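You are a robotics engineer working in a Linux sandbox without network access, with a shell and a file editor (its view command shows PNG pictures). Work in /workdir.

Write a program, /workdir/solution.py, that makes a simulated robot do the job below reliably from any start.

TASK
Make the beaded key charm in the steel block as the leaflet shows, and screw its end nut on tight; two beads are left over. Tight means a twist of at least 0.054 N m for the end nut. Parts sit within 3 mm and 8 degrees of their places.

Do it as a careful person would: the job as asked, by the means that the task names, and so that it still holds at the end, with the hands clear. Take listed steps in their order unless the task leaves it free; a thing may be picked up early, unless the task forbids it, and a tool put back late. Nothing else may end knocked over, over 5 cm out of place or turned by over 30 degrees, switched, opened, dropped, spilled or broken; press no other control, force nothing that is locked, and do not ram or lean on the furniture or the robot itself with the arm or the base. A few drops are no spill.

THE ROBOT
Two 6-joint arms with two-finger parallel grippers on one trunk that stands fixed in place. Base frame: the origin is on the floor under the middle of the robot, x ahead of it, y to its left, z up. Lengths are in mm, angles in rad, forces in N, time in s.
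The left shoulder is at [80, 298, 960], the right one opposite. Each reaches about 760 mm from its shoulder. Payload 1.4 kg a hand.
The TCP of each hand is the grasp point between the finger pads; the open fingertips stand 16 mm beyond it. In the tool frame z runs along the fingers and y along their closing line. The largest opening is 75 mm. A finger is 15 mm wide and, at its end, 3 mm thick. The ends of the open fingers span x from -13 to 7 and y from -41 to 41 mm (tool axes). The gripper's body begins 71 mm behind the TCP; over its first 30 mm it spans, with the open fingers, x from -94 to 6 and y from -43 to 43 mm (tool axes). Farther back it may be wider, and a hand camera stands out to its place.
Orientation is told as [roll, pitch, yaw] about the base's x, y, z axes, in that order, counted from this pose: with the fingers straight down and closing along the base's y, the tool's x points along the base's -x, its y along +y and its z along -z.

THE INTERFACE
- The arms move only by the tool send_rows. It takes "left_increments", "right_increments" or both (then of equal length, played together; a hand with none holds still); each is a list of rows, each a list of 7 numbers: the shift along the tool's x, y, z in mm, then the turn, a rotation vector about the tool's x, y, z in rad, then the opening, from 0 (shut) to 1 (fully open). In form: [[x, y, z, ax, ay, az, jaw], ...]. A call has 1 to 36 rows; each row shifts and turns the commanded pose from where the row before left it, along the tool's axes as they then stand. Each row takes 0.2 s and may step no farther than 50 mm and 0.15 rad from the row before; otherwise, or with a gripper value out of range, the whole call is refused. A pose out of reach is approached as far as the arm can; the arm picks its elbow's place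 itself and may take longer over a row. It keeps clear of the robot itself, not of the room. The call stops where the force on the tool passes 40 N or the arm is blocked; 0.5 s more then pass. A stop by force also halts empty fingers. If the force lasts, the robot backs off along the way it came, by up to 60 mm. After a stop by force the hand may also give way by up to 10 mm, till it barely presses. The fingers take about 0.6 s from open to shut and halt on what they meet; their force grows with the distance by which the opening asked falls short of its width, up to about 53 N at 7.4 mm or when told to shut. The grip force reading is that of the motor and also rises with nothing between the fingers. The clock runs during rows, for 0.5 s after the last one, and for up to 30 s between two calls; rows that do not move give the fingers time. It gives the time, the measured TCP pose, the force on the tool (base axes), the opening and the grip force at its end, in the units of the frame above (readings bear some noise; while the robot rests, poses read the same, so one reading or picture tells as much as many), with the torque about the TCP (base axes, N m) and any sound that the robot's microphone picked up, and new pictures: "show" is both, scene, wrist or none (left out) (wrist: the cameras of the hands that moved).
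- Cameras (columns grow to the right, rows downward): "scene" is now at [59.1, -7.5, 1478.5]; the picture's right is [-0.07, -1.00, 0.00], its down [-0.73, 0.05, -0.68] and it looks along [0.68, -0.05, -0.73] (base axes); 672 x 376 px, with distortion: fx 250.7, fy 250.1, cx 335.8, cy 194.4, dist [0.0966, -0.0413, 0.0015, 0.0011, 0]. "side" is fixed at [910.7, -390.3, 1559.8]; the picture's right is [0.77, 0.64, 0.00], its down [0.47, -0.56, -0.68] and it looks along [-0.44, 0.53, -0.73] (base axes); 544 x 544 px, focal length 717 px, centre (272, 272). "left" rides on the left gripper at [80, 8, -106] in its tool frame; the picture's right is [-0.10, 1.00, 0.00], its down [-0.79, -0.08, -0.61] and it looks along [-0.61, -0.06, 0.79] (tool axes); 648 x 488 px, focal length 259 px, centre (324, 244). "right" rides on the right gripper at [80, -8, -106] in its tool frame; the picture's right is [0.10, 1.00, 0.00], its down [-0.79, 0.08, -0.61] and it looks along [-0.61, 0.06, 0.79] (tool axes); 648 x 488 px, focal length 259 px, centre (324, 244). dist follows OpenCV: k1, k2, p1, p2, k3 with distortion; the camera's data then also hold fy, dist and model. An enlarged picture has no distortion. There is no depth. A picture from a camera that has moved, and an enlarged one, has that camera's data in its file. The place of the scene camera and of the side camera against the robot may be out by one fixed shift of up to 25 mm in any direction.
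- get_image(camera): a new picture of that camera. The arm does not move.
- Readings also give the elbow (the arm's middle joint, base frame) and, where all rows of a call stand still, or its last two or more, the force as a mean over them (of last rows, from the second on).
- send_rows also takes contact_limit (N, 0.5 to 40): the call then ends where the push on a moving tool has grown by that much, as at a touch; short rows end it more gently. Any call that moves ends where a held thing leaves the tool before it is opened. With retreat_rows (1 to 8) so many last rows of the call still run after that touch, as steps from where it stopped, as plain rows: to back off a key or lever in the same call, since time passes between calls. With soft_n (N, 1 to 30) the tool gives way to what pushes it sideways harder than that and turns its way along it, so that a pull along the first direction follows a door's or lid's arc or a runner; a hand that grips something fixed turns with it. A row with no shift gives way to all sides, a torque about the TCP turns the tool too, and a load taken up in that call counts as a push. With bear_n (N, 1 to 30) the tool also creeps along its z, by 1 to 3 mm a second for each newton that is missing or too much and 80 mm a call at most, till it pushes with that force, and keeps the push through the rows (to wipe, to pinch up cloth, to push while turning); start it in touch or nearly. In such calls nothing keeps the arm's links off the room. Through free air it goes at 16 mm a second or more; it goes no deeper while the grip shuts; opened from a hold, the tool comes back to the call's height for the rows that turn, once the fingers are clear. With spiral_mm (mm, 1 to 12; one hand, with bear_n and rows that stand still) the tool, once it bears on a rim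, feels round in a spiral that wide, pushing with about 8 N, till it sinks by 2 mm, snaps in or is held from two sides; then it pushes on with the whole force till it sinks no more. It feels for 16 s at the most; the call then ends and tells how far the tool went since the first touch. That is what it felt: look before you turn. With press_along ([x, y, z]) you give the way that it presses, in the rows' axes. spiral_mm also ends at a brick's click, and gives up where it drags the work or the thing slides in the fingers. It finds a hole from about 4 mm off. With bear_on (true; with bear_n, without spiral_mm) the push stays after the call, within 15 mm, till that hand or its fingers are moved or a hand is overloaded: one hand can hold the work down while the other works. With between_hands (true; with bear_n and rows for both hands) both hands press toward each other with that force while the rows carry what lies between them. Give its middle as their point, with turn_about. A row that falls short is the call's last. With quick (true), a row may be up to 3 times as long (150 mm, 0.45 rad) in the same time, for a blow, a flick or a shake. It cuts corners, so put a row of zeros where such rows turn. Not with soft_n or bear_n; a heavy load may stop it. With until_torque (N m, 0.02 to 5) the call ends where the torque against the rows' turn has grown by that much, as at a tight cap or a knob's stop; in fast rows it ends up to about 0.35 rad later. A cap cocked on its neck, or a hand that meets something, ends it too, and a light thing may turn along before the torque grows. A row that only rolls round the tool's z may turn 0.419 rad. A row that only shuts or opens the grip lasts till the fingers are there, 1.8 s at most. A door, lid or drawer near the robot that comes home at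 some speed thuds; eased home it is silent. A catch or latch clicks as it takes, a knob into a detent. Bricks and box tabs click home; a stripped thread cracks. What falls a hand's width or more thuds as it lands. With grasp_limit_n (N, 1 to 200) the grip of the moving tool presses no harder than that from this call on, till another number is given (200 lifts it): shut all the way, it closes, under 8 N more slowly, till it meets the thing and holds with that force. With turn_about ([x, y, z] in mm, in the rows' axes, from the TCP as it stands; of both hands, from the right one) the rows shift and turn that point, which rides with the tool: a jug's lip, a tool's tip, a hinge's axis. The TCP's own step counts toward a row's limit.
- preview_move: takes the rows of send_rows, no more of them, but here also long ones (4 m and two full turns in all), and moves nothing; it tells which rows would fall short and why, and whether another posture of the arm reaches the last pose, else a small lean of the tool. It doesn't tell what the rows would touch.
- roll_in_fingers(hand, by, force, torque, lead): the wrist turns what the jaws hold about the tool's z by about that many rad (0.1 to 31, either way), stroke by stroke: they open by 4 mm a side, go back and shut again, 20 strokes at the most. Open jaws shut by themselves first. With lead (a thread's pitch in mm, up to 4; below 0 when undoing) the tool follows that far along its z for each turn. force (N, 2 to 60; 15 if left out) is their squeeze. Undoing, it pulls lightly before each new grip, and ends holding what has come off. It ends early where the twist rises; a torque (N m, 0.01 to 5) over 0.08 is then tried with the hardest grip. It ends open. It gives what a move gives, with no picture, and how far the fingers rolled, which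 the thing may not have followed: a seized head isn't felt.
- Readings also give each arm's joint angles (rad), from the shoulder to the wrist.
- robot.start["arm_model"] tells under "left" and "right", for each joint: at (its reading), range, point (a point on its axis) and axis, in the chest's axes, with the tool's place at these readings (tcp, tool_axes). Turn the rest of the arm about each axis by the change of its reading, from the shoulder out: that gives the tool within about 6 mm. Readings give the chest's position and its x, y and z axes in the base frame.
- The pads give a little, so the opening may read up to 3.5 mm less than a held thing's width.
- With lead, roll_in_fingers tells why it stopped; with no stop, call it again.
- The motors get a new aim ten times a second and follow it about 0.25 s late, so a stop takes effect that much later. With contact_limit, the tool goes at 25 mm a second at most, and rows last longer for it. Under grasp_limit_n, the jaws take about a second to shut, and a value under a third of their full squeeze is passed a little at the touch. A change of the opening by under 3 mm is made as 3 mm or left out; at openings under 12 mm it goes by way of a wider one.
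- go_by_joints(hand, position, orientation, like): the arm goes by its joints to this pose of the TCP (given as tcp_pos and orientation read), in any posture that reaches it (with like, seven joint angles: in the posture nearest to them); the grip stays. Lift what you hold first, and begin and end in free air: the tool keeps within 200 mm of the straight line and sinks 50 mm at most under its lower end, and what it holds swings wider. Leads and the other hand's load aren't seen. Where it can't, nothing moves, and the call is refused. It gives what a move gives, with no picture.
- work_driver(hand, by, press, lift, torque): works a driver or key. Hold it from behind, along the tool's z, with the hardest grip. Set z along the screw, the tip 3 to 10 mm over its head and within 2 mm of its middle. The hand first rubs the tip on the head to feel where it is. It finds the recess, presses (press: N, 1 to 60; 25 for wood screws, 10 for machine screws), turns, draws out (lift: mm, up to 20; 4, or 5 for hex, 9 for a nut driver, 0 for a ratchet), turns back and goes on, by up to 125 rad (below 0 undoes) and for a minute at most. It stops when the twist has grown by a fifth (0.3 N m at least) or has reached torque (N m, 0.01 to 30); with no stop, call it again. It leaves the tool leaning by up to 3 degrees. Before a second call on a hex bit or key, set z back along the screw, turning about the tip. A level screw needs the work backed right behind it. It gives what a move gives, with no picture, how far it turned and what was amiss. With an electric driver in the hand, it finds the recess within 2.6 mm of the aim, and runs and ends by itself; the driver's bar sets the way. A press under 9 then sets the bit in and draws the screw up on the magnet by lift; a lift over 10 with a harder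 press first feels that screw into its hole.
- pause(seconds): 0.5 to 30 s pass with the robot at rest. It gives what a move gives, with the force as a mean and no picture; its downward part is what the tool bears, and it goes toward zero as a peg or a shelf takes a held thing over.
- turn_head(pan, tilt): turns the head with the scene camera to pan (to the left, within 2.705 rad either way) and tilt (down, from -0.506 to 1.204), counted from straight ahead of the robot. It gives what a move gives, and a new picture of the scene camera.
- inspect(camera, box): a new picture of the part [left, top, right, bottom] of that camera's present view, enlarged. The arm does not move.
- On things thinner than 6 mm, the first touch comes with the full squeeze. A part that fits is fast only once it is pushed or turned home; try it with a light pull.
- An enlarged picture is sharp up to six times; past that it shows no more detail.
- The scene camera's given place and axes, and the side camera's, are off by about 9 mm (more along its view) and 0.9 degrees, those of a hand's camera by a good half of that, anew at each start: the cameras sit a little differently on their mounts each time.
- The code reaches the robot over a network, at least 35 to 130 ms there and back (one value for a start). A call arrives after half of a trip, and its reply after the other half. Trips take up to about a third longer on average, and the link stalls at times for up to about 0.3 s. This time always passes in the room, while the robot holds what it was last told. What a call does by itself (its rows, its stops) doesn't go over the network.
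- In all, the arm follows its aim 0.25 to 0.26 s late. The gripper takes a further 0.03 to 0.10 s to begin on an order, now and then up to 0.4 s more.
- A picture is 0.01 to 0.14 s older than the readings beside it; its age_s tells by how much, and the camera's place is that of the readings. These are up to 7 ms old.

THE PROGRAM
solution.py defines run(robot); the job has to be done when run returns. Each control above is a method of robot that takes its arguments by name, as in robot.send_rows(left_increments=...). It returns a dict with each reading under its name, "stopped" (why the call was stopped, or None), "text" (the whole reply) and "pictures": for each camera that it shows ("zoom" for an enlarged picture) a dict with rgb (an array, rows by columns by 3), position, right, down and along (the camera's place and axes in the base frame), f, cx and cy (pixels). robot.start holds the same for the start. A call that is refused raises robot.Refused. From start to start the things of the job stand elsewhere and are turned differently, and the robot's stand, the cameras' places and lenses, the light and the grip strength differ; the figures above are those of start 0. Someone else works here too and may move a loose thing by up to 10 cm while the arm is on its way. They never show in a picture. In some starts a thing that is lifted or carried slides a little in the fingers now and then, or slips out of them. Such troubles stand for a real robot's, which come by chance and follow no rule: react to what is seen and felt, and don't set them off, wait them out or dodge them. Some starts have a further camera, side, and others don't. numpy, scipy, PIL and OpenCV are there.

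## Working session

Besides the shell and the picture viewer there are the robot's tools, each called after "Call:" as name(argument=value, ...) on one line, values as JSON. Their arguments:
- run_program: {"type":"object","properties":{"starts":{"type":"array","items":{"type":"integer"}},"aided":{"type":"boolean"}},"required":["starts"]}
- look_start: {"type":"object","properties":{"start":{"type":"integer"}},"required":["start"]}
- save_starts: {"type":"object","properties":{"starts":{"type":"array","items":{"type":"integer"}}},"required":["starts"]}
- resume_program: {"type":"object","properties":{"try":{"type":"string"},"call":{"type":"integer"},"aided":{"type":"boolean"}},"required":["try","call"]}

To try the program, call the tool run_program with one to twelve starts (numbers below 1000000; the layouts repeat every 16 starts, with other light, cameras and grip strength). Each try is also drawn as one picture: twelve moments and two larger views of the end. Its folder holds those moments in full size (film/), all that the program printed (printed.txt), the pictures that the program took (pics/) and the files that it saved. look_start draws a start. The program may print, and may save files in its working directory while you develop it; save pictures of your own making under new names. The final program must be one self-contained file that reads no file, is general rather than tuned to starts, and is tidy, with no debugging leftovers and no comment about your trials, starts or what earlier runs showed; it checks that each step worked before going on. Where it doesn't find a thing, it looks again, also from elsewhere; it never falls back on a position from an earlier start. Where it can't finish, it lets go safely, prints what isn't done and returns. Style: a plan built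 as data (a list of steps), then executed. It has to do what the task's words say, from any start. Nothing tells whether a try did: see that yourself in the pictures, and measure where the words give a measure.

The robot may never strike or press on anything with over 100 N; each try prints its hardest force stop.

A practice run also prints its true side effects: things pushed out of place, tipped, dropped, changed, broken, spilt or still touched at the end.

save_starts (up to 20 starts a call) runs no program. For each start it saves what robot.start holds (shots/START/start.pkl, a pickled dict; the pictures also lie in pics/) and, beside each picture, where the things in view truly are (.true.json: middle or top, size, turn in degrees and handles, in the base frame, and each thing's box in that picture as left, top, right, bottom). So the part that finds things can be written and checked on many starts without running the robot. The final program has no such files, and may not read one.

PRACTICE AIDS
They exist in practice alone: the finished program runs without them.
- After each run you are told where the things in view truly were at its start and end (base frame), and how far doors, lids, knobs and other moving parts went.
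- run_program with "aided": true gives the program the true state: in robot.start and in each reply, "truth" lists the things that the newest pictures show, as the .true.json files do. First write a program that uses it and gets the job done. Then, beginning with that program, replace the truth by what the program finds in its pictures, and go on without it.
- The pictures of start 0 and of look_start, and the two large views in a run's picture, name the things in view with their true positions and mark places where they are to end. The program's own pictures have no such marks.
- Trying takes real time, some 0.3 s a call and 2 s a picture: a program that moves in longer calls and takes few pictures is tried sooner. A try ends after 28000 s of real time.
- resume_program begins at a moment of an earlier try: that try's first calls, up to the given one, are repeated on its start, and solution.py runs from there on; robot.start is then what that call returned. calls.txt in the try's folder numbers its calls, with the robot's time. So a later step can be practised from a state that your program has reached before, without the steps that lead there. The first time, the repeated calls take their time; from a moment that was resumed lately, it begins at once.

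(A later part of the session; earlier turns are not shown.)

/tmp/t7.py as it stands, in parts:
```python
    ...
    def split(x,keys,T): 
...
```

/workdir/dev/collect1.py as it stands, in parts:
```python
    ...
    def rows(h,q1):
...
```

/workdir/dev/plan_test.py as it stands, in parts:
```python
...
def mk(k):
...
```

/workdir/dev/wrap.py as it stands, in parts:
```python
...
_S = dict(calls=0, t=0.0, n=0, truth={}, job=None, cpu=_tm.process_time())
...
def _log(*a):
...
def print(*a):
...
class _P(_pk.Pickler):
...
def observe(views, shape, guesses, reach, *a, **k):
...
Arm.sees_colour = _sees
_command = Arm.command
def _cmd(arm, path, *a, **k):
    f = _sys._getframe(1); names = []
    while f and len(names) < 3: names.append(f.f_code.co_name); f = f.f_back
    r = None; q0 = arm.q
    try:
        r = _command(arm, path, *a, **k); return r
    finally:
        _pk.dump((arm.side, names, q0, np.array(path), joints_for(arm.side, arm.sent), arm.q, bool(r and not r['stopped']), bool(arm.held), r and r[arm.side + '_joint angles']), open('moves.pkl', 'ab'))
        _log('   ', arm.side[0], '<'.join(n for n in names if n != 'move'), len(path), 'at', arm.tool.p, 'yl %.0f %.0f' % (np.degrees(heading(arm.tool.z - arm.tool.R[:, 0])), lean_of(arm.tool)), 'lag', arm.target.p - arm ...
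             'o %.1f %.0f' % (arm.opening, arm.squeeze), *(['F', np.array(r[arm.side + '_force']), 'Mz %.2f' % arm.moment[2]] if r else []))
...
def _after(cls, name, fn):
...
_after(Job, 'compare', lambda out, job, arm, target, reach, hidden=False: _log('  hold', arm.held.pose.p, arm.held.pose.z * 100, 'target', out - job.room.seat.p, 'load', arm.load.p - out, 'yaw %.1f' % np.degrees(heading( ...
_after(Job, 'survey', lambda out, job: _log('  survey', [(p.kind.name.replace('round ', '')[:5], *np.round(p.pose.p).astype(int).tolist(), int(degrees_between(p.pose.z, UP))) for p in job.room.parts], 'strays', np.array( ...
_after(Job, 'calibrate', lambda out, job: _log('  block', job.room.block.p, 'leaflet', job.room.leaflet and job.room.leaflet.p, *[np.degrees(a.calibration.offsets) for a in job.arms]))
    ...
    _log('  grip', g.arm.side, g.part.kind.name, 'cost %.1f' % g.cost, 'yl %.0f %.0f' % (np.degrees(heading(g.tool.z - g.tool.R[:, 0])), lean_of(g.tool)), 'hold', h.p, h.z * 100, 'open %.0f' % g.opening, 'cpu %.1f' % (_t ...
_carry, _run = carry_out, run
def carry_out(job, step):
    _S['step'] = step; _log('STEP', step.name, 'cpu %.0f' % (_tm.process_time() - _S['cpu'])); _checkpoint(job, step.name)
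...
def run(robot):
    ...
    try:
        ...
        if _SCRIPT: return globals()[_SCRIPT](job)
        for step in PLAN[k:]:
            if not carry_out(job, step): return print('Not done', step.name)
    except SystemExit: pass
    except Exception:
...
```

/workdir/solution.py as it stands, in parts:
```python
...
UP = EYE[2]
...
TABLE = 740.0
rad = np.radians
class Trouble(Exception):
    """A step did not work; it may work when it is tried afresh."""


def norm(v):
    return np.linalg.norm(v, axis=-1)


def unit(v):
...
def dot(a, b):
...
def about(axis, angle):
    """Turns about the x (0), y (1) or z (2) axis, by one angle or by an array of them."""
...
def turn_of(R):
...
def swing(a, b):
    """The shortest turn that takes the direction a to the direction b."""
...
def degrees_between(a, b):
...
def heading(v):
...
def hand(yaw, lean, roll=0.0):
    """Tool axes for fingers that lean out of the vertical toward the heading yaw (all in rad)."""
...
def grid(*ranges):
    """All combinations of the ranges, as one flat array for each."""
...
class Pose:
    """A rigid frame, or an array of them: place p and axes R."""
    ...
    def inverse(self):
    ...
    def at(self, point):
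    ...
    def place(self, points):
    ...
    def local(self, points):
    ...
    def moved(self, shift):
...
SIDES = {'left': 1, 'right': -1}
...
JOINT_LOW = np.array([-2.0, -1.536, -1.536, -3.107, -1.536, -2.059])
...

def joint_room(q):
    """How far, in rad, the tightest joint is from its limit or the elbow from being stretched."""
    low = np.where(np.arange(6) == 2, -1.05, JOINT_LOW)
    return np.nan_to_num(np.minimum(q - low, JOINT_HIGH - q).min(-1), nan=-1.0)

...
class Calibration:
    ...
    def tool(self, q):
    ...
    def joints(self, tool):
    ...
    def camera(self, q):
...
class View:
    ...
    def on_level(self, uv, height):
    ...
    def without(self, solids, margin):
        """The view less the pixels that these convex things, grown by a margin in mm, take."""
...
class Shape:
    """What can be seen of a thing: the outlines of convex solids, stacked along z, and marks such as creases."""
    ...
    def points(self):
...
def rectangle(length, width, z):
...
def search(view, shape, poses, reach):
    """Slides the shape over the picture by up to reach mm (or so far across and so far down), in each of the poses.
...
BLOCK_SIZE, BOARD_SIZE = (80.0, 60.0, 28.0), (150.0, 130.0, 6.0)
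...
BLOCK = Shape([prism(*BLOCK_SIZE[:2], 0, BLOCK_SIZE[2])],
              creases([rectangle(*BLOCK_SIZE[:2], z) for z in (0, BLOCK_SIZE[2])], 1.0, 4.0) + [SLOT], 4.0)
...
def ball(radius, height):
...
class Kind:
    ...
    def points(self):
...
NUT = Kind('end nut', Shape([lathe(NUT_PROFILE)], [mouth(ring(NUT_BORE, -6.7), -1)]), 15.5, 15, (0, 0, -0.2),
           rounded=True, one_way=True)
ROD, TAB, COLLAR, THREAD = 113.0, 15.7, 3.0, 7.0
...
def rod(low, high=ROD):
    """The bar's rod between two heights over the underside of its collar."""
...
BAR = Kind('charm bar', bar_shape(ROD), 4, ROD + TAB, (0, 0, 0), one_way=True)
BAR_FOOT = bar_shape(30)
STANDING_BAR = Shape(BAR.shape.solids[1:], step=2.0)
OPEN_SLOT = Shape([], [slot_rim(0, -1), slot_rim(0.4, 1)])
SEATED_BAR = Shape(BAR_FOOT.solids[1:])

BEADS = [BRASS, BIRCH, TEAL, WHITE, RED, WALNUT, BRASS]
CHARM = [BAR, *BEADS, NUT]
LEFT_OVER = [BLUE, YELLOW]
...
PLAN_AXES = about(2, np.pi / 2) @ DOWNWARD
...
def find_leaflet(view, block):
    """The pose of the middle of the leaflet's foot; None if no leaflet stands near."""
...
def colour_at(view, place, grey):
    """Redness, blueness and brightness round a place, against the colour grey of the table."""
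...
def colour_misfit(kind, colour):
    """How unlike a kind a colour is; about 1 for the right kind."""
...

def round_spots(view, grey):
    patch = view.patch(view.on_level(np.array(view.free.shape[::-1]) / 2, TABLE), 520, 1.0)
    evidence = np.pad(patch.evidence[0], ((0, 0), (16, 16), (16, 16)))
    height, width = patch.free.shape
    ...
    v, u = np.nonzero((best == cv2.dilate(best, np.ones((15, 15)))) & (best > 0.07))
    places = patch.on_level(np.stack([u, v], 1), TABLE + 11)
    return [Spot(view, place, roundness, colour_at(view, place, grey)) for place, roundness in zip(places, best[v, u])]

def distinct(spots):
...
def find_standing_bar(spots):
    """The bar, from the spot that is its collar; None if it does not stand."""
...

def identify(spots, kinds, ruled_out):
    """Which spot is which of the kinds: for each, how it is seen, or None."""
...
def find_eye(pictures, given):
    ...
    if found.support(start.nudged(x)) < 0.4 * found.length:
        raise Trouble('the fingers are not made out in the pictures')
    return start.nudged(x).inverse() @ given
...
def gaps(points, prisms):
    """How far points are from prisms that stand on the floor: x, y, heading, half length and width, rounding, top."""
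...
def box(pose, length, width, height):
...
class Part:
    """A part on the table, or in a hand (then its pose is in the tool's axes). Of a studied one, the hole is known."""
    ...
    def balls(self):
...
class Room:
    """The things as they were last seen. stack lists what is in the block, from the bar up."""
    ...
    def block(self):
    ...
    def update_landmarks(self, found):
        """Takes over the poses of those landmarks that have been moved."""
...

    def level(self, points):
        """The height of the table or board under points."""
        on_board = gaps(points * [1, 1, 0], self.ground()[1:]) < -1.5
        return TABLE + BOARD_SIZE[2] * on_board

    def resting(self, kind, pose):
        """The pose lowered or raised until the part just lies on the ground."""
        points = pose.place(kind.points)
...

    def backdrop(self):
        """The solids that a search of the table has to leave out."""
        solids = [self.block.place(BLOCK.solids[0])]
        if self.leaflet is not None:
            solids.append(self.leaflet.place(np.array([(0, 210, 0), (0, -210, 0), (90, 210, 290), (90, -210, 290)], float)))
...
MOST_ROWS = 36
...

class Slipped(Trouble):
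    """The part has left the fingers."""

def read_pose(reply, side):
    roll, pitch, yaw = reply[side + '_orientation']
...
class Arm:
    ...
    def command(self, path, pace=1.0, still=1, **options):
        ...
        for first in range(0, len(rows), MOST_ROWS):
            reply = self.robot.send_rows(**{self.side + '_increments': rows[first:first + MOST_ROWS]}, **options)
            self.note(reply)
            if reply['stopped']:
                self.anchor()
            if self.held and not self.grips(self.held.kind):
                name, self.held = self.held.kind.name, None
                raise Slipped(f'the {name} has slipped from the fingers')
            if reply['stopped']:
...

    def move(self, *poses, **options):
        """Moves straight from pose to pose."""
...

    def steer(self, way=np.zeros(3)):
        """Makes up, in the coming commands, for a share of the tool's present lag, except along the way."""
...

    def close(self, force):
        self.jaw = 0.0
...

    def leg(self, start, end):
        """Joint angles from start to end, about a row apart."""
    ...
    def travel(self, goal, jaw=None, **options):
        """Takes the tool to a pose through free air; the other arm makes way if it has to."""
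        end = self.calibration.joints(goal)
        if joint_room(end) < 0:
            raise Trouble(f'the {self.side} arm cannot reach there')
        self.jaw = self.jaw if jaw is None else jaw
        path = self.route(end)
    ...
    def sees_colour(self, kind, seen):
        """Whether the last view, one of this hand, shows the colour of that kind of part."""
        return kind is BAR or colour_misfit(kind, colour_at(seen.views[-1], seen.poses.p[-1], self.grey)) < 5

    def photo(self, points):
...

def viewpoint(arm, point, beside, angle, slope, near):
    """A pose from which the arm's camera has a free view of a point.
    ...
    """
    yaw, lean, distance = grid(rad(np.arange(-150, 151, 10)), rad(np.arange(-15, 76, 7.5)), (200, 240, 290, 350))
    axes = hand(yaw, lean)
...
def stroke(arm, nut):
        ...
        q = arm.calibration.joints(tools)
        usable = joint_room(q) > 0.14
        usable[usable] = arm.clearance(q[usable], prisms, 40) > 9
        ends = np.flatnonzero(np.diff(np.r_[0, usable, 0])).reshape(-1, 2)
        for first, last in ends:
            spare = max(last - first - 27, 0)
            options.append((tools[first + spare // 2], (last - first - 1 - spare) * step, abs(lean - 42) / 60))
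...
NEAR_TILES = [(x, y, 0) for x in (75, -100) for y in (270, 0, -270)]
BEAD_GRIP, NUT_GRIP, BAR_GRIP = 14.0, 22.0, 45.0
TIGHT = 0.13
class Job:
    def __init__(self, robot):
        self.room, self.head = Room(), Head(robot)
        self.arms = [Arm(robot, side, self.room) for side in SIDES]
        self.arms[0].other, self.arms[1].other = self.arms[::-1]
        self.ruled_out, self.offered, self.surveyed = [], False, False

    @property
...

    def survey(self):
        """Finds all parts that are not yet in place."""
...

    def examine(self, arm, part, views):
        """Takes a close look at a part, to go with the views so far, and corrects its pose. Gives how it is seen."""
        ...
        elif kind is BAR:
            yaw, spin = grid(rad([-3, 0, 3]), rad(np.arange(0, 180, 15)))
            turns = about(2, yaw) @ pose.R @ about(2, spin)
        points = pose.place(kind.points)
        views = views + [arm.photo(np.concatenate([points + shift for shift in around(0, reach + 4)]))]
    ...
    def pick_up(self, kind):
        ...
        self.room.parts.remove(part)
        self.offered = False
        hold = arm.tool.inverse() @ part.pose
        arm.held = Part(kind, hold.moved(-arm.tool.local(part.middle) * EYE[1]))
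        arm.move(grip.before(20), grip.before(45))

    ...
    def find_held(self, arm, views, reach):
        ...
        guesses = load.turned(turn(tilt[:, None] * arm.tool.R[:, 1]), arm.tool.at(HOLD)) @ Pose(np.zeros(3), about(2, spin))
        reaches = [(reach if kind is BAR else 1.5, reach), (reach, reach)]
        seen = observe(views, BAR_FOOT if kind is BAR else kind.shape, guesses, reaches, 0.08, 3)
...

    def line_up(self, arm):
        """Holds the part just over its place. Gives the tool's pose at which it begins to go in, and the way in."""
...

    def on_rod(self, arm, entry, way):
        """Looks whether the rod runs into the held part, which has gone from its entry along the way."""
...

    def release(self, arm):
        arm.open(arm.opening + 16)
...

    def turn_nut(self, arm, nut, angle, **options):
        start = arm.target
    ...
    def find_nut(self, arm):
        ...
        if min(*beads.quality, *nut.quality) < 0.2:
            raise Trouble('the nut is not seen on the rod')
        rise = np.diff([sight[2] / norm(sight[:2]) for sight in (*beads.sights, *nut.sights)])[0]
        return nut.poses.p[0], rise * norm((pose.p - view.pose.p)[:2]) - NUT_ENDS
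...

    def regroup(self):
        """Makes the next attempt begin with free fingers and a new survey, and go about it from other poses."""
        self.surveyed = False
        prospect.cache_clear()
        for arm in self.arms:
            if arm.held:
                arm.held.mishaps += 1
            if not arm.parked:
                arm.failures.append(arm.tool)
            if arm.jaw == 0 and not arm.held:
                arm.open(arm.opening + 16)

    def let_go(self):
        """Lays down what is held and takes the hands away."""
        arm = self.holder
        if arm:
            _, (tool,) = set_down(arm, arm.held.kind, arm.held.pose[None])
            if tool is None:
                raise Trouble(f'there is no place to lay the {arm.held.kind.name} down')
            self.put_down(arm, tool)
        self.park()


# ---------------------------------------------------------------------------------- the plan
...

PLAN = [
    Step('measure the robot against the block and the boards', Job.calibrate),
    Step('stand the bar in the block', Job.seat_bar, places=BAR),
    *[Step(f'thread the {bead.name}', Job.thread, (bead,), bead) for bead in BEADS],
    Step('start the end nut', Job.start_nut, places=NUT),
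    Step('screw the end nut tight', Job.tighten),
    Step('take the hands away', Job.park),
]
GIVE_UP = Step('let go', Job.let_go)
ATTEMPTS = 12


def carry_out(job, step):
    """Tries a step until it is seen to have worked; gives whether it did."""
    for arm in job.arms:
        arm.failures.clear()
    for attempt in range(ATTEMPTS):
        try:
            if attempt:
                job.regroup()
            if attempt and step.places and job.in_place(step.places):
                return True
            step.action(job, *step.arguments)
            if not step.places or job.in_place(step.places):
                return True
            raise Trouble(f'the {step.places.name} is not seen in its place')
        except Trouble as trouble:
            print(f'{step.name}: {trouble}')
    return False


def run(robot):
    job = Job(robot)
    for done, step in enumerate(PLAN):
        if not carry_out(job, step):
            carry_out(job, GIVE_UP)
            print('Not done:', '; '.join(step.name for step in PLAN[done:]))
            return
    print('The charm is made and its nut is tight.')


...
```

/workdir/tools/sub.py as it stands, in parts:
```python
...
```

View /workdir/view/a.png

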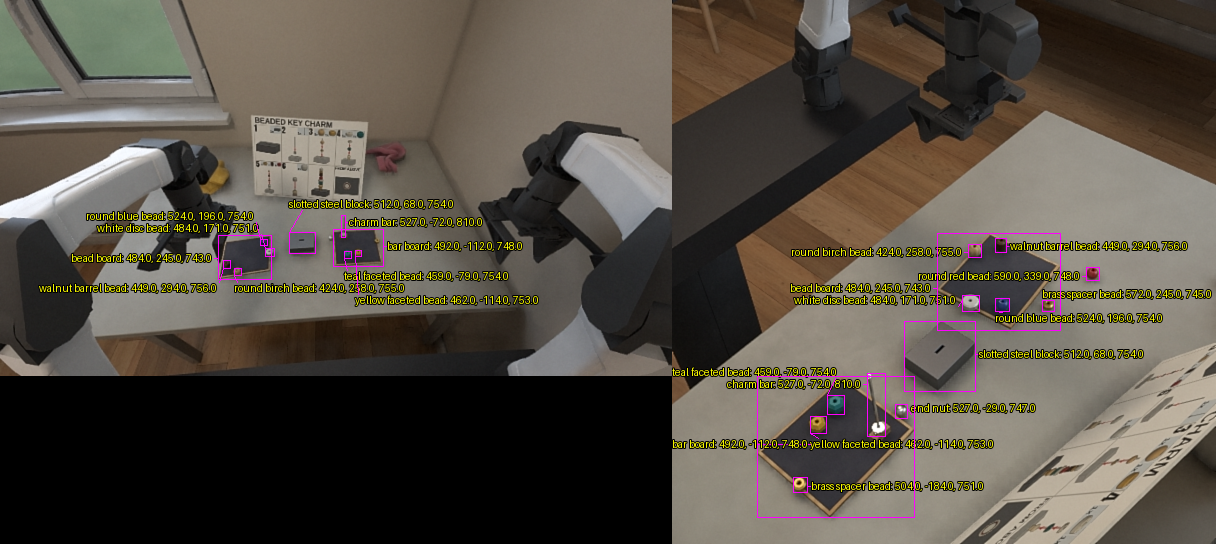

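```bash
cd /workdir; cp -r src dev/src_027; python - <<'E'
exec(open('tools/sub.py').read())
sub('10','''    """A step did not work; it may work when it is tried afresh."""
''','''    """A step did not work; it may work when it is tried afresh."""


class Setback(Trouble):
    """The step before has come undone."""
''')
sub('10','''def joint_room(q):
    """How far, in rad, the tightest joint is from its limit or the elbow from being stretched."""
    low = np.where(np.arange(6) == 2, -1.05, JOINT_LOW)
''','''def joint_room(q, stretched=-1.05):
    """How far, in rad, the tightest joint is from its limit, or the elbow from the angle that counts as stretched."""
    low = np.where(np.arange(6) == 2, stretched, JOINT_LOW)
''')
# ---- survey
sub('30','''STANDING_BAR = Shape(BAR.shape.solids[1:], step=2.0)
''','''STANDING_BAR = Shape(BAR.shape.solids[1:], step=2.0)
LYING_BAR = Shape(BAR.shape.solids, step=3.0)
''')
between('40','def round_spots(','    evidence =','''def round_spots(view, grey, block):
    patch = view.patch(view.on_level(np.array(view.free.shape[::-1]) / 2, TABLE), 520, 1.0)
''')
sub('40','''    places = patch.on_level(np.stack([u, v], 1), TABLE + 11)
''','''    low, high = (patch.on_level(np.stack([u, v], 1), TABLE + z) for z in (11, BLOCK_SIZE[2] + 8))
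    places = np.where((np.abs(block.local(high)) < np.divide(BLOCK_SIZE, [2, 2, 0.5])).all(1)[:, None], high, low)
''')
sub('40','def identify(','''def lying(yaw, spin, tilt=93):
    return about(2, rad(yaw)) @ about(1, rad(tilt)) @ about(2, rad(spin))


def lying_bars(view, middle, count=4):
    """The likeliest poses of a bar that lies on the table, which are all well apart."""
    found = []
    while len(found) < count:
        plan = view.without([pose.place(BAR.points) for pose in found], 3).patch(middle + 9 * UP, (1000, 560), 0.7, PLAN_AXES)
        scores, poses = search(plan, LYING_BAR, Pose(middle + 9 * UP, lying(np.arange(0, 360, 2), 90)), (450, 230))
        found.append(poses[scores.argmax()])
    return found


def identify(''')
# ---- room
between('60','    def level(','    def resting(','''    def level(self, points):
        """The height of the table, board or block under points."""
        flat = points * [1, 1, 0]
        on_board, on_block = (gaps(flat, prisms) for prisms in (self.ground()[1:], [box(self.block, *BLOCK_SIZE)]))
        return TABLE + np.maximum(BOARD_SIZE[2] * (on_board < -1.5), BLOCK_SIZE[2] * (on_block < -4))

''')
sub('60','''        solids = [self.block.place(BLOCK.solids[0])]
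''','''        solids = [self.seat.place(rectangle(18, 6, 0))]
''')
sub('60','''    def backdrop(self):''','''    def rims(self):
        """The edges of the boards and of the block, as solids."""
        outlines = [(pose, BOARD_SIZE, 4) for _, pose in self.landmarks[1:]] + [(self.block, BLOCK_SIZE, 0)]
        return [pose.place(np.concatenate([rectangle(length - inset, width - inset, z)[k:k + 2]
                                           for inset, z in ((0, 0), (0, height), (2 * rim, height))]))
                for pose, (length, width, height), rim in outlines for k in range(4)]

    def backdrop(self):''')
# ---- arm
between('70','class Slipped','def read_pose','')
sub('70','raise Slipped(','raise Trouble(')
sub('70','''            reply = self.robot.send_rows(**{self.side + '_increments': rows[first:first + MOST_ROWS]}, **options)
''','''            try:
                reply = self.robot.send_rows(**{self.side + '_increments': rows[first:first + MOST_ROWS]}, **options)
            except self.robot.Refused:
                self.anchor()
                raise
''')
between('70','    def move(self','    def steer(','''    def reach(self, pose):
        """The joint angles for a pose that the arm is to go to."""
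        q = self.calibration.joints(pose)
        if joint_room(q, -1.28) < -0.02:
            raise Trouble(f'the {self.side} arm cannot reach there')
        return q

    def move(self, *poses, **options):
        """Moves straight from pose to pose."""
        path = [self.reach(pose) for pose in poses]
        if self.distance_to_other(np.array(path), self.opening, self.held).min() < 12:
            self.other.park()
        return self.command(path, **options)

    def shift(self, by, **options):
        """Moves straight by so much, or as far that way as the arm can."""
        poses = self.target.moved(np.linspace(1, 0.1, 10)[:, None] * by)
        self.move(poses[(joint_room(self.calibration.joints(poses), -1.25) > 0).argmax()], **options)

''')
sub('70','''        end = self.calibration.joints(goal)
        if joint_room(end) < 0:
            raise Trouble(f'the {self.side} arm cannot reach there')
        self.jaw =''','''        end = self.reach(goal)
        self.jaw =''')
sub('70','''    def close(self, force):''','''    def release(self):
        """Opens the fingers and draws them back."""
        self.open(self.opening + 16)
        self.shift(10 * UP - 45 * self.target.z)

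    def close(self, force):''')
sub('70','''    def leg(self, start, end):''','''    def back_off(self):
        """Frees a hand that is close to something: what it holds is lifted, clear of the rod; empty fingers draw back."""
        room = self.room
        if self.clearance(self.q, room.ground() + room.obstacles(), self.opening, self.held) < 12:
            if self.held:
                below_tip = room.seat.at(ROD * UP) - self.load.p
                self.shift(UP * max(25, 25 + below_tip[2] * bool(room.stack and norm(below_tip[:2]) < 15)), pace=0.4)
            else:
                self.release()

    def leg(self, start, end):''')
sub('70','''        return kind is BAR or colour_misfit(kind, colour_at(seen.views[-1], seen.poses.p[-1], self.grey)) < 5
''','''        colour = colour_at(seen.views[-1], seen.poses.p[-1], self.grey)
        return kind is BAR or colour_misfit(kind, colour) < min(3, *(colour_misfit(k, colour) for k in CHARM + LEFT_OVER)) + 2
''')
# ---- plan
sub('80','def viewpoint(arm, point, beside, angle, slope, near):','def viewpoint(arm, point, beside, angle, slope, near, distances=(200, 240, 290, 350)):')
sub('80','rad(np.arange(-15, 76, 7.5)), (200, 240, 290, 350))','rad(np.arange(-15, 76, 7.5)), distances)')
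sub('80','''        usable = joint_room(q) > 0.14
''','''        usable = (joint_room(q, -0.95) > 0.17) & (joint_room(arm.calibration.joints(tools.moved(-40 * tools.z))) > 0.05)
''')
sub('80','last - first - 27','last - first - 25')
# ---- job
sub('90','''BEAD_GRIP,''','''FAR_TILES = [(x, y, 0) for x, side in ((75, 530), (-100, 530), (220, 300)) for y in (side, -side)]
BEAD_GRIP,''')
sub('90','''        self.ruled_out, self.offered, self.surveyed = [], False, False
''','''        self.ruled_out, self.offered = [], False
''')
between('90','    def survey(self)','    def examine(','''    def survey(self, thorough=False):
        """Finds all parts that are not yet in place. A thorough survey also looks farther out, and with both hands."""
        room = self.room
        self.park()
        overview, found = self.overview()
        room.update_landmarks([landmark[:2] for landmark in found])
        room.leaflet = find_leaflet(overview, room.block)
        grey = room.grey([overview])
        looks = [(view, grey) for view in self.tiles(NEAR_TILES + FAR_TILES * thorough)]
        for arm in self.arms * thorough:
            point = room.block.p + [30, 50 * SIDES[arm.side], 0]
            arm.travel(viewpoint(arm, point, hand(-SIDES[arm.side] * rad(60), rad(35))[:, 2], 0, 55, arm.q, (310, 350)))
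            looks.append((arm.photo(around(point, 100)), arm.grey))
            arm.park()
        spots = distinct([spot for view, grey in looks for spot in round_spots(view.without(room.backdrop(), 2), grey, room.block)])
        kinds = CHARM[len(room.stack) + bool(self.holder):] + LEFT_OVER
        room.parts = self.find_bar(overview, spots) if BAR in kinds else []
        taken = [ball[:3] for part in room.parts for ball in part.balls()] + [room.stand] * (room.stand is not None)
        spots = [s for s in spots if all(norm(np.cross(p - s.place, unit(s.place - s.view.pose.p))) > 9 for p in taken)]
        kinds = [kind for kind in kinds if kind is not BAR]
        room.parts += [Part(kind, room.grounded(kind, seen, 30))
                       for kind, seen in zip(kinds, identify(spots, kinds, self.ruled_out)) if seen]
        room.strays = [s.place for s in spots
                       if s.roundness > 0.25 and all(norm(s.place - part.pose.p) > 16 for part in room.parts)]

    def find_bar(self, overview, spots):
        """The bar, standing or else lying, as a list of one part or of none."""
        room, wrong = self.room, [place for kind, place in self.ruled_out if kind is BAR]
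        seen = find_standing_bar([spot for spot in spots if all(norm(spot.place - place) > 15 for place in wrong)])
        if seen:
            room.stand = room.grounded(BAR, seen, 30).p
            return [Part(BAR, Pose(room.stand, room.board_under(room.stand).R))]
        found = []
        for pose in lying_bars(overview.without(room.rims() + room.backdrop(), 2), room.block.p):
            view = self.head.photo(pose.at(45 * UP), 0.3).without(room.rims(), 1)
            guesses = [Pose(pose.at(48 * UP), lying(*grid(np.degrees(heading(pose.z)) + end + np.arange(-2, 3), (0, 45, 90, 135))))
                       @ Pose(-48 * UP) for end in (0, 180)]
            found += [observe([view], BAR.shape, some, 20, 0.03, 1) for some in guesses]
        seen = max(found, key=lambda seen: seen.score)
        return [Part(BAR, room.grounded(BAR, seen, 30))] * bool(seen.quality[0] > 0.3)

    def locate(self, kind):
        """The parts of a kind that lie about. None may be missing once one has been offered to the rod."""
        needed = CHARM[len(self.room.stack):].count(kind) if self.offered else 1
        for last in (False, True):
            parts = [part for part in self.room.parts if part.kind is kind]
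            if len(parts) >= needed:
                return parts
            if not last:
                self.survey(thorough=True)
        self.ruled_out.clear()
        raise Trouble(f'the {kind.name} is not to be found')

''')
sub('90','''            yaw, spin = grid(rad([-3, 0, 3]), rad(np.arange(0, 180, 15)))
            turns = about(2, yaw) @ pose.R @ about(2, spin)
''','''            yaw, spin, tilt = grid((-2, 0, 2), np.arange(0, 180, 15), (-3, 0, 3))
            turns = lying(np.degrees(heading(pose.z)) + yaw, spin, degrees_between(pose.z, UP) + tilt)
''')
sub('90','''[(reach if kind is BAR else 1.5, reach), (reach, reach)]''','''[(reach, reach) if kind is BAR else (1.5, 7), (reach, reach)]''')
between('90','    def line_up(','    def on_rod(','''    def bring(self, arm):
        """Takes the held part to over its place, and the other hand to where its camera sees both. Gives that place."""
        kind, observer = arm.held.kind, arm.other
        tools, costs = deliveries(arm, kind, arm.held.pose[None])
        over = tools[0, costs[0].argmin()]
        if (over @ arm.held.pose).z[2] < 0:
            arm.held.pose = arm.held.pose @ FLIP
        self.offered = True
        arm.travel(over.moved(6 * UP))
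        target = self.room.seat.p + ROD * UP * (kind is not BAR)
        angle, slope = (80, 33) if kind is BAR else (138, 14)
        observer.travel(viewpoint(observer, target, unit(target - arm.camera.p), angle, slope, observer.q))
        return target

    def line_up(self, arm, target, first_reach):
        """Holds the part just over its place. Gives that place, the tool's pose as the part enters it, and the way in."""
        kind, seat = arm.held.kind, self.room.seat
        for reach in (first_reach, 6, 6, 6, 6, 6):
            target = self.compare(arm, target, reach)
            way = -UP if kind is BAR else unit(seat.p - target)
            axes = swing(arm.load.z, -way) @ arm.load.R
            if kind is BAR:
                axes = seat.R @ about(2, np.pi * (dot(axes[:, 0], seat.R[:, 0]) < 0))
            entry = Pose(target - low_end(kind) * way, axes) @ arm.held.pose.inverse()
            off, askew = entry.p - arm.tool.p, norm(turn_of(entry.R @ arm.tool.R.T))
            if askew > rad(40):
                raise Trouble(f'the {kind.name} lies wrongly in the fingers')
            if norm(np.cross(off, way)) < 3 and dot(off, way) < 14 and askew < rad(4):
                return target, entry, way
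            arm.settle(entry.moved(-8 * way), 1.8)
        raise Trouble(f'the {kind.name} cannot be lined up')

    def insert(self, kind, push):
        """Takes a part and lines it up until push, which tells whether it has gone in, succeeds. Gives the arm."""
        arm = self.take(kind)
        target = self.bring(arm)
        for reach in (12, 7, 7):
            target, entry, way = self.line_up(arm, target, reach)
            if push(arm, entry, way):
                return arm
            arm.move(entry.moved(-9 * way), pace=0.4)
        raise Trouble(f'the {kind.name} does not go in its place')

''')
between('90','    def release(self, arm)','    def turn_nut(','''    def push_bar(self, arm, entry, way):
        home = entry.moved((TAB + 1) * way)
        left = arm.creep(home, way, 3.5, guided=TAB)
        for radius, twist in ((1.5, 2), (2.5, 4), (3, 7)):
            if left > 3.5:
                arm.circle(radius, twist)
                left = arm.creep(home, way, 3.5, guided=2 * TAB)
        return left <= 3.5

    def push_bead(self, arm, entry, way):
        """Slides a bead over the rod's tip and on, as far down as the fingers can follow."""
        room = self.room
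        free = ROD - room.filled
        depths = np.arange(6, max(min(free - 4, 25), free - 25) + 0.1, 1)
        q = arm.calibration.joints(entry.moved(depths[:, None] * way))
        usable = joint_room(q) > 0.03
        usable[usable] = arm.clearance(q[usable], room.ground() + room.obstacles(), arm.opening + 16) > 1.5
        depth = depths[max(np.cumprod(usable).sum() - 1, 0)]
        first = min(depth, 11)
        if arm.creep(entry.moved(first * way), way, 3.5, guided=first) > 2.5 or not self.on_rod(arm, entry, way):
            return False
        arm.creep(entry.moved(depth * way), way, 15, guided=depth)
        return True

    def push_nut(self, arm, entry, way):
        return arm.creep(entry.moved(5 * way), way, 2.5, guided=5, press=4) <= 3.5 and self.on_rod(arm, entry, way)

    def seat_bar(self):
        self.insert(BAR, self.push_bar).release()

    def thread(self, kind):
        self.insert(kind, self.push_bead).release()

    def start_nut(self):
        arm = self.insert(NUT, self.push_nut)
        arm.other.park()
        self.turn_nut(arm, arm.load.p, FIRST_TURN)
        arm.release()

''')
sub('90','''            raise Trouble('the nut is not seen on the rod')
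''','''            room.stack.remove(NUT)
            self.offered = True
            raise Setback('the nut is not seen on the rod')
''')
between('90','    def regroup(',None,'''    def regroup(self):
        """Makes the next attempt begin with free hands and a new survey, and go about it from other poses."""
        prospect.cache_clear()
        for arm in self.arms:
            if arm.held:
                arm.held.mishaps += 1
            if not arm.parked:
                arm.failures.append(arm.tool)
            arm.back_off()
        if self.room.parts or self.room.stack:
            self.survey()

    def let_go(self):
        """Lays down what is held and takes the hands away."""
        for arm in self.arms:
            arm.back_off()
            if arm.held:
                _, (tool,) = set_down(arm, arm.held.kind, arm.held.pose[None])
                if tool is None:
                    raise Trouble(f'there is no place to lay the {arm.held.kind.name} down')
                self.put_down(arm, tool)
        self.park()
''')
sub('90','''        self.room, self.head = Room(), Head(robot)
''','''        self.robot, self.room, self.head = robot, Room(), Head(robot)
''')
sub('90','''                self.offered = False
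                return True''','''                self.offered = False
                for each in self.arms:
                    each.failures.clear()
                return True''')
between('95','PLAN = [',None,'''PLAN = [
    Step('measure the robot against the block and the boards', Job.calibrate),
    Step('find the parts', Job.survey),
    Step('stand the bar in the block', Job.seat_bar, places=BAR),
    *[Step(f'thread the {bead.name}', Job.thread, (bead,), bead) for bead in BEADS],
    Step('start the end nut', Job.start_nut, places=NUT),
    Step('screw the end nut tight', Job.tighten),
    Step('take the hands away', Job.park),
]
GIVE_UP = [Step('let go', Job.let_go)]
ATTEMPTS = 12


def carry_out(job, step):
    """Does a step, unless an earlier attempt is seen to have worked after all, and checks it."""
    if not (step.places and job.in_place(step.places)):
        step.action(job, *step.arguments)
        if step.places and not job.in_place(step.places):
            raise Trouble(f'the {step.places.name} is not seen in its place')


def execute(job, plan):
    """Goes through a plan, trying each step afresh after trouble. Gives the steps that are not done."""
    done, troubled, failed = 0, False, [0] * len(plan)
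    while done < len(plan) and failed[done] < ATTEMPTS:
        try:
            if troubled:
                job.regroup()
            carry_out(job, plan[done])
            done, troubled = done + 1, False
        except (Trouble, job.robot.Refused) as trouble:
            print(f'{plan[done].name}: {trouble}')
            failed[done] += 1
            done, troubled = done - isinstance(trouble, Setback), True
    return plan[done:]


def run(robot):
    job = Job(robot)
    left = execute(job, PLAN)
    if left:
        execute(job, GIVE_UP)
        print('Not done:', '; '.join(step.name for step in left))
    else:
        print('The charm is made and its nut is tight.')
''')
# ---- wrapper
W='dev/wrap.py'
sub(W,'''        for step in PLAN[k:]:
            if not carry_out(job, step): return print('Not done', step.name)
''','''        job.robot = robot; print('left', [s.name for s in execute(job, PLAN[k:])])
''')
sub(W,"_after(Job, 'survey', lambda out, job: _log(","_after(Job, 'survey', lambda out, job, thorough=False: _log(")
sub(W,'''    r = None; q0 = arm.q
''','''    r = None; q0 = arm.q
    if arm.held and 'travel' in names and len(path) > 3 and _DROPS.get(arm.held.kind.name.replace('round ', '')[:3], 0) > 0:
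        _DROPS[arm.held.kind.name.replace('round ', '')[:3]] -= 1; n = max(1, int(len(path) * min(_RNG.uniform(0, 1.3), 1)))
        _command(arm, path[:n], still=0); _log('INJECTED DROP at', arm.load.p, n, len(path))
        arm.robot.send_rows(**{arm.side + '_increments': [[0] * 6 + [(arm.opening + 7) / 75]] * 2}); path = path[n - 1:]
''')
sub(W,'''_command = Arm.command
''','''_command = Arm.command
_RNG = np.random.default_rng(int(_os.getcwd().split('start')[-1]) if 'start' in _os.getcwd() else 0); _DROPS = {}
_hphoto = Head.photo
def _hp(head, point, width):
    v = _hphoto(head, point, width); _os.makedirs('head', exist_ok=True)
    _P(open('head/%03d.pkl' % _S['calls'], 'wb')).dump((cv2.imencode('.png', v.rgb.astype(np.uint8))[1], v.pose, v.f, v.centre, width, _S['truth'])); return v
Head.photo = _hp
''')
# PLAN holds references to the unwrapped methods
sub(W,"_carry, _run = carry_out, run\n","for _st in PLAN: _st.action = getattr(Job, _st.action.__name__)\n_carry, _run = carry_out, run\n")
E
cat > tools/mk.sh <<'E'
#!/bin/bash
# [DROPS="dict(cha=2,end=1)"] mk.sh [stop step index|None] [checkpoint path] [script file defining script(job)]
cd /workdir; { cat src/*.py dev/wrap.py; echo "_STOP=${1:-None}"; echo "_DROPS=${DROPS:-dict()}"; if [ -n "$2" ]; then echo "_RESUME='/workdir/$2'"; else echo "_RESUME=None"; fi; if [ -n "$3" ]; then cat $3; echo "_SCRIPT='script'"; else echo "_SCRIPT=None"; fi; } > solution.py; python -c "exec(open('/workdir/solution.py').read())"
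E
DROPS="dict(cha=2)" tools/mk.sh 3; python dev/plan_test.py 0 6 2>&1 | cut -c1-200; python -m pyflakes <(cat src/*.py) 2>&1 | head; grep -n "surveyed" src/*.py
```

```text
0 cha/3 r c1.9 l33 z52 o17 >60,30(0.0) 0.2s | bra/0 r c2.6 l52 z13 o29 >63,52(0.0) 0.3s | bir/0 l c1.5 l52 z11 o34 >-59,52(0.0) 0.2s | tea/0 r c1.9 l45 z12 o36 >68,45(0.0) 0.2s | whi/0 l c2.6 l52 z13 
   stroke [((119.99999999999999), (42.0), (35.00000000000016)), ((110.0), (50.0), (95.0000000000001))]
6 cha/3 r c1.9 l33 z52 o17 >60,30(0.0) 0.2s | bra/0 l c2.5 l52 z13 o29 >-61,52(0.0) 0.3s | bir/0 l c1.5 l52 z11 o34 >-66,52(0.0) 0.2s | tea/49 r c2.9 l-4 z14 o36 >60,45(0.0) 0.1s | whi/0 l c2.5 l52 z1
   stroke [((119.99999999999999), (42.0), (30.00000000000017)), ((119.99999999999999), (42.0), (95.0000000000001))]
python3.13: No module named pyflakes
```

Call:
run_program(starts=[33,36,39,42], aided=true)

```text
start 33: the program ran to its end; ended at 245 s after 146 calls; force stops 0; side effects: none; picture: runs/028_start33/film.png
truly, at the start (base frame, mm): charm bar middle [581.0, -176.0, 810.0], turned -95.0 degrees; brass spacer bead middle [605.0, 148.0, 751.0], turned -98.0 degrees; round birch bead middle [556.0, 187.0, 755.0], turned 19.0 degrees; teal faceted bead middle [517.0, -158.0, 754.0], turned -95.0 degrees; white disc bead middle [506.0, 135.0, 750.0], turned -143.0 degrees; round red bead middle [616.0, 203.0, 754.0], turned -13.0 degrees; walnut barrel bead middle [468.0, 233.0, 750.0], turned -50.0 degrees; brass spacer bead middle [508.0, -262.0, 751.0], turned -95.0 degrees; end nut middle [552.0, -281.0, 753.0], turned 150.0 degrees; bead board middle [579.0, 152.0, 743.0], turned -97.0 degrees; round blue bead middle [607.0, 96.0, 754.0], turned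 -97.0 degrees; slotted steel block middle [562.0, -32.0, 754.0], turned -90.0 degrees; yellow faceted bead middle [512.0, -212.0, 753.0], turned -95.0 degrees; bar board middle [542.0, -213.0, 748.0], turned -95.0 degrees
truly, at the end (base frame, mm): charm bar middle [562.0, -32.0, 817.0], turned -90.0 degrees; brass spacer bead middle [605.0, 148.0, 751.0], turned -98.0 degrees; round birch bead middle [556.0, 187.0, 755.0], turned 19.0 degrees; teal faceted bead middle [522.0, -157.0, 754.0], turned -96.0 degrees; white disc bead middle [506.0, 135.0, 750.0], turned -143.0 degrees; round red bead middle [616.0, 203.0, 754.0], turned -13.0 degrees; walnut barrel bead middle [468.0, 233.0, 750.0], turned -50.0 degrees; brass spacer bead middle [510.0, -261.0, 751.0], turned -96.0 degrees; end nut middle [554.0, -280.0, 753.0], turned 149.0 degrees; slotted steel block middle [562.0, -32.0, 754.0], turned -90.0 degrees; bar board middle [546.0, -212.0, 748.0], turned -96.0 degrees; yellow faceted bead middle [485.0, -252.0, 753.0], turned -167.0 degrees; round blue bead middle [607.0, 96.0, 754.0], turned -97.0 degrees; bead board middle [579.0, 152.0, 743.0], turned -97.0 degrees; leaflet middle [853.0, -60.0, 873.0], turned -85.0 degrees
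[49] stand the bar in the block: the hands do not agree on the place for the charm bar
[62] stand the bar in the block: the charm bar has slipped from the fingers

start 36: the program ran to its end; ended at 236 s after 133 calls; force stops 0; side effects: none; picture: runs/028_start36/film.png
truly, at the start (base frame, mm): charm bar middle [477.0, -122.0, 810.0], turned -90.0 degrees; brass spacer bead middle [516.0, 182.0, 745.0], turned 172.0 degrees; round birch bead middle [423.0, 179.0, 755.0], turned -106.0 degrees; teal faceted bead middle [398.0, -120.0, 754.0], turned 43.0 degrees; white disc bead middle [419.0, 111.0, 745.0], turned 126.0 degrees; round red bead middle [560.0, 282.0, 748.0], turned 59.0 degrees; walnut barrel bead middle [414.0, 241.0, 756.0], turned 95.0 degrees; brass spacer bead middle [368.0, -246.0, 745.0], turned 5.0 degrees; end nut middle [522.0, -168.0, 747.0], turned -87.0 degrees; bead board middle [429.0, 207.0, 743.0], turned -87.0 degrees; yellow faceted bead middle [412.0, -164.0, 753.0], turned -90.0 degrees; round blue bead middle [467.0, 157.0, 754.0], turned -87.0 degrees; bar board middle [442.0, -162.0, 748.0], turned -90.0 degrees; slotted steel block middle [462.0, 18.0, 754.0], turned -90.0 degrees; leaflet middle [720.0, 15.0, 873.0], turned -81.0 degrees
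truly, at the end (base frame, mm): charm bar middle [462.0, 18.0, 817.0], turned 90.0 degrees; brass spacer bead middle [516.0, 182.0, 745.0], turned 172.0 degrees; round birch bead middle [423.0, 179.0, 755.0], turned -106.0 degrees; teal faceted bead middle [397.0, -121.0, 754.0], turned 43.0 degrees; white disc bead middle [419.0, 111.0, 745.0], turned 126.0 degrees; round red bead middle [560.0, 282.0, 748.0], turned 59.0 degrees; walnut barrel bead middle [414.0, 241.0, 756.0], turned 95.0 degrees; brass spacer bead middle [368.0, -246.0, 745.0], turned 5.0 degrees; end nut middle [522.0, -168.0, 747.0], turned -87.0 degrees; slotted steel block middle [462.0, 18.0, 754.0], turned -90.0 degrees; bar board middle [441.0, -163.0, 748.0], turned -90.0 degrees; yellow faceted bead middle [411.0, -165.0, 753.0], turned -90.0 degrees; round blue bead middle [467.0, 157.0, 754.0], turned -87.0 degrees; bead board middle [429.0, 207.0, 743.0], turned -87.0 degrees; leaflet middle [720.0, 15.0, 873.0], turned -81.0 degrees
[48] stand the bar in the block: the charm bar lies wrongly in the fingers
[61] stand the bar in the block: the charm bar has slipped from the fingers

start 39: the program ran to its end; ended at 513 s after 255 calls; force stops 0; side effects: charm bar on the floor; picture: runs/028_start39/film.png
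truly, at the start (base frame, mm): charm bar middle [527.0, -172.0, 810.0], turned -90.0 degrees; brass spacer bead middle [551.0, 156.0, 751.0], turned 48.0 degrees; round birch bead middle [490.0, 116.0, 755.0], turned -60.0 degrees; teal faceted bead middle [437.0, -124.0, 748.0], turned 52.0 degrees; white disc bead middle [472.0, 68.0, 750.0], turned 101.0 degrees; round red bead middle [575.0, 262.0, 748.0], turned 96.0 degrees; walnut barrel bead middle [485.0, 196.0, 756.0], turned 77.0 degrees; brass spacer bead middle [447.0, -296.0, 745.0], turned 19.0 degrees; end nut middle [496.0, -268.0, 753.0], turned -118.0 degrees; yellow faceted bead middle [462.0, -214.0, 753.0], turned -90.0 degrees; bar board middle [492.0, -212.0, 748.0], turned -90.0 degrees
truly, at the end (base frame, mm): charm bar middle [497.0, -398.0, 5.0], turned 155.0 degrees; brass spacer bead middle [551.0, 156.0, 751.0], turned 48.0 degrees; round birch bead middle [490.0, 116.0, 755.0], turned -60.0 degrees; teal faceted bead middle [437.0, -124.0, 748.0], turned 52.0 degrees; white disc bead middle [472.0, 68.0, 750.0], turned 101.0 degrees; round red bead middle [575.0, 262.0, 748.0], turned 96.0 degrees; walnut barrel bead middle [485.0, 196.0, 756.0], turned 77.0 degrees; brass spacer bead middle [447.0, -296.0, 745.0], turned 19.0 degrees; end nut middle [496.0, -268.0, 753.0], turned -118.0 degrees; yellow faceted bead middle [461.0, -214.0, 753.0], turned -90.0 degrees; bar board middle [491.0, -212.0, 748.0], turned -90.0 degrees
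[40] stand the bar in the block: the charm bar has slipped from the fingers
[64] stand the bar in the block: the fingers missed the charm bar
[78] stand the bar in the block: the charm bar is not where it was seen
[92] stand the bar in the block: the charm bar is not where it was seen
[108] stand the bar in the block: the charm bar is not where it was seen
[122] stand the bar in the block: no hand can get hold of the charm bar
[151] stand the bar in the block: the fingers missed the charm bar
[165] stand the bar in the block: the charm bar is not where it was seen
[195] stand the bar in the block: the fingers missed the charm bar
[224] stand the bar in the block: the fingers missed the charm bar
[238] stand the bar in the block: the charm bar is not where it was seen
[254] stand the bar in the block: the charm bar is not where it was seen
[255] Not done: stand the bar in the block; thread the brass spacer bead; thread the round birch bead; thread the teal faceted bead; thread the white disc bead; thread the round red bead; thread the walnut barrel bead; thread the brass spacer bead; start the end nut; screw the end nut tight; take the hands away

start 42: the program ran to its end; ended at 496 s after 235 calls; force stops 0; side effects: none; picture: runs/028_start42/film.png
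truly, at the start (base frame, mm): charm bar middle [477.0, -122.0, 810.0], turned -90.0 degrees; brass spacer bead middle [465.0, 222.0, 751.0], turned 165.0 degrees; round birch bead middle [327.0, 177.0, 749.0], turned -29.0 degrees; teal faceted bead middle [406.0, -65.0, 750.0], turned -179.0 degrees; white disc bead middle [399.0, 139.0, 751.0], turned 177.0 degrees; round red bead middle [526.0, 315.0, 748.0], turned -20.0 degrees; walnut barrel bead middle [424.0, 236.0, 756.0], turned 87.0 degrees; brass spacer bead middle [395.0, -248.0, 745.0], turned 149.0 degrees; end nut middle [504.0, -77.0, 747.0], turned -87.0 degrees; bead board middle [452.0, 207.0, 743.0], turned -87.0 degrees; round blue bead middle [491.0, 157.0, 754.0], turned -87.0 degrees; slotted steel block middle [462.0, 18.0, 754.0], turned -90.0 degrees; yellow faceted bead middle [412.0, -164.0, 753.0], turned -90.0 degrees; bar board middle [442.0, -162.0, 748.0], turned -90.0 degrees
truly, at the end (base frame, mm): charm bar middle [340.0, 46.0, 745.0], turned -12.0 degrees; brass spacer bead middle [465.0, 222.0, 751.0], turned 166.0 degrees; round birch bead middle [327.0, 177.0, 749.0], turned -29.0 degrees; teal faceted bead middle [406.0, -65.0, 750.0], turned -179.0 degrees; white disc bead middle [399.0, 139.0, 751.0], turned 177.0 degrees; round red bead middle [526.0, 315.0, 748.0], turned -20.0 degrees; walnut barrel bead middle [424.0, 236.0, 756.0], turned 87.0 degrees; brass spacer bead middle [395.0, -248.0, 745.0], turned 149.0 degrees; end nut middle [504.0, -77.0, 747.0], turned -87.0 degrees; bead board middle [452.0, 207.0, 743.0], turned -87.0 degrees; yellow faceted bead middle [411.0, -165.0, 753.0], turned -90.0 degrees; bar board middle [441.0, -162.0, 748.0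], turned -90.0 degrees
[45] stand the bar in the block: the charm bar has slipped from the fingers
[62] stand the bar in the block: no hand can get hold of the charm bar
[79] stand the bar in the block: no hand can get hold of the charm bar
[96] stand the bar in the block: no hand can get hold of the charm bar
[113] stand the bar in the block: no hand can get hold of the charm bar
[148] stand the bar in the block: the charm bar has slipped from the fingers
[179] stand the bar in the block: the charm bar is not where it was seen
[191] stand the bar in the block: no hand can get hold of the charm bar
[202] stand the bar in the block: no hand can get hold of the charm bar
[213] stand the bar in the block: no hand can get hold of the charm bar
[224] stand the bar in the block: no hand can get hold of the charm bar
[235] stand the bar in the block: no hand can get hold of the charm bar
[235] Not done: stand the bar in the block; thread the brass spacer bead; thread the round birch bead; thread the teal faceted bead; thread the white disc bead; thread the round red bead; thread the walnut barrel bead; thread the brass spacer bead; start the end nut; screw the end nut tight; take the hands away
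```

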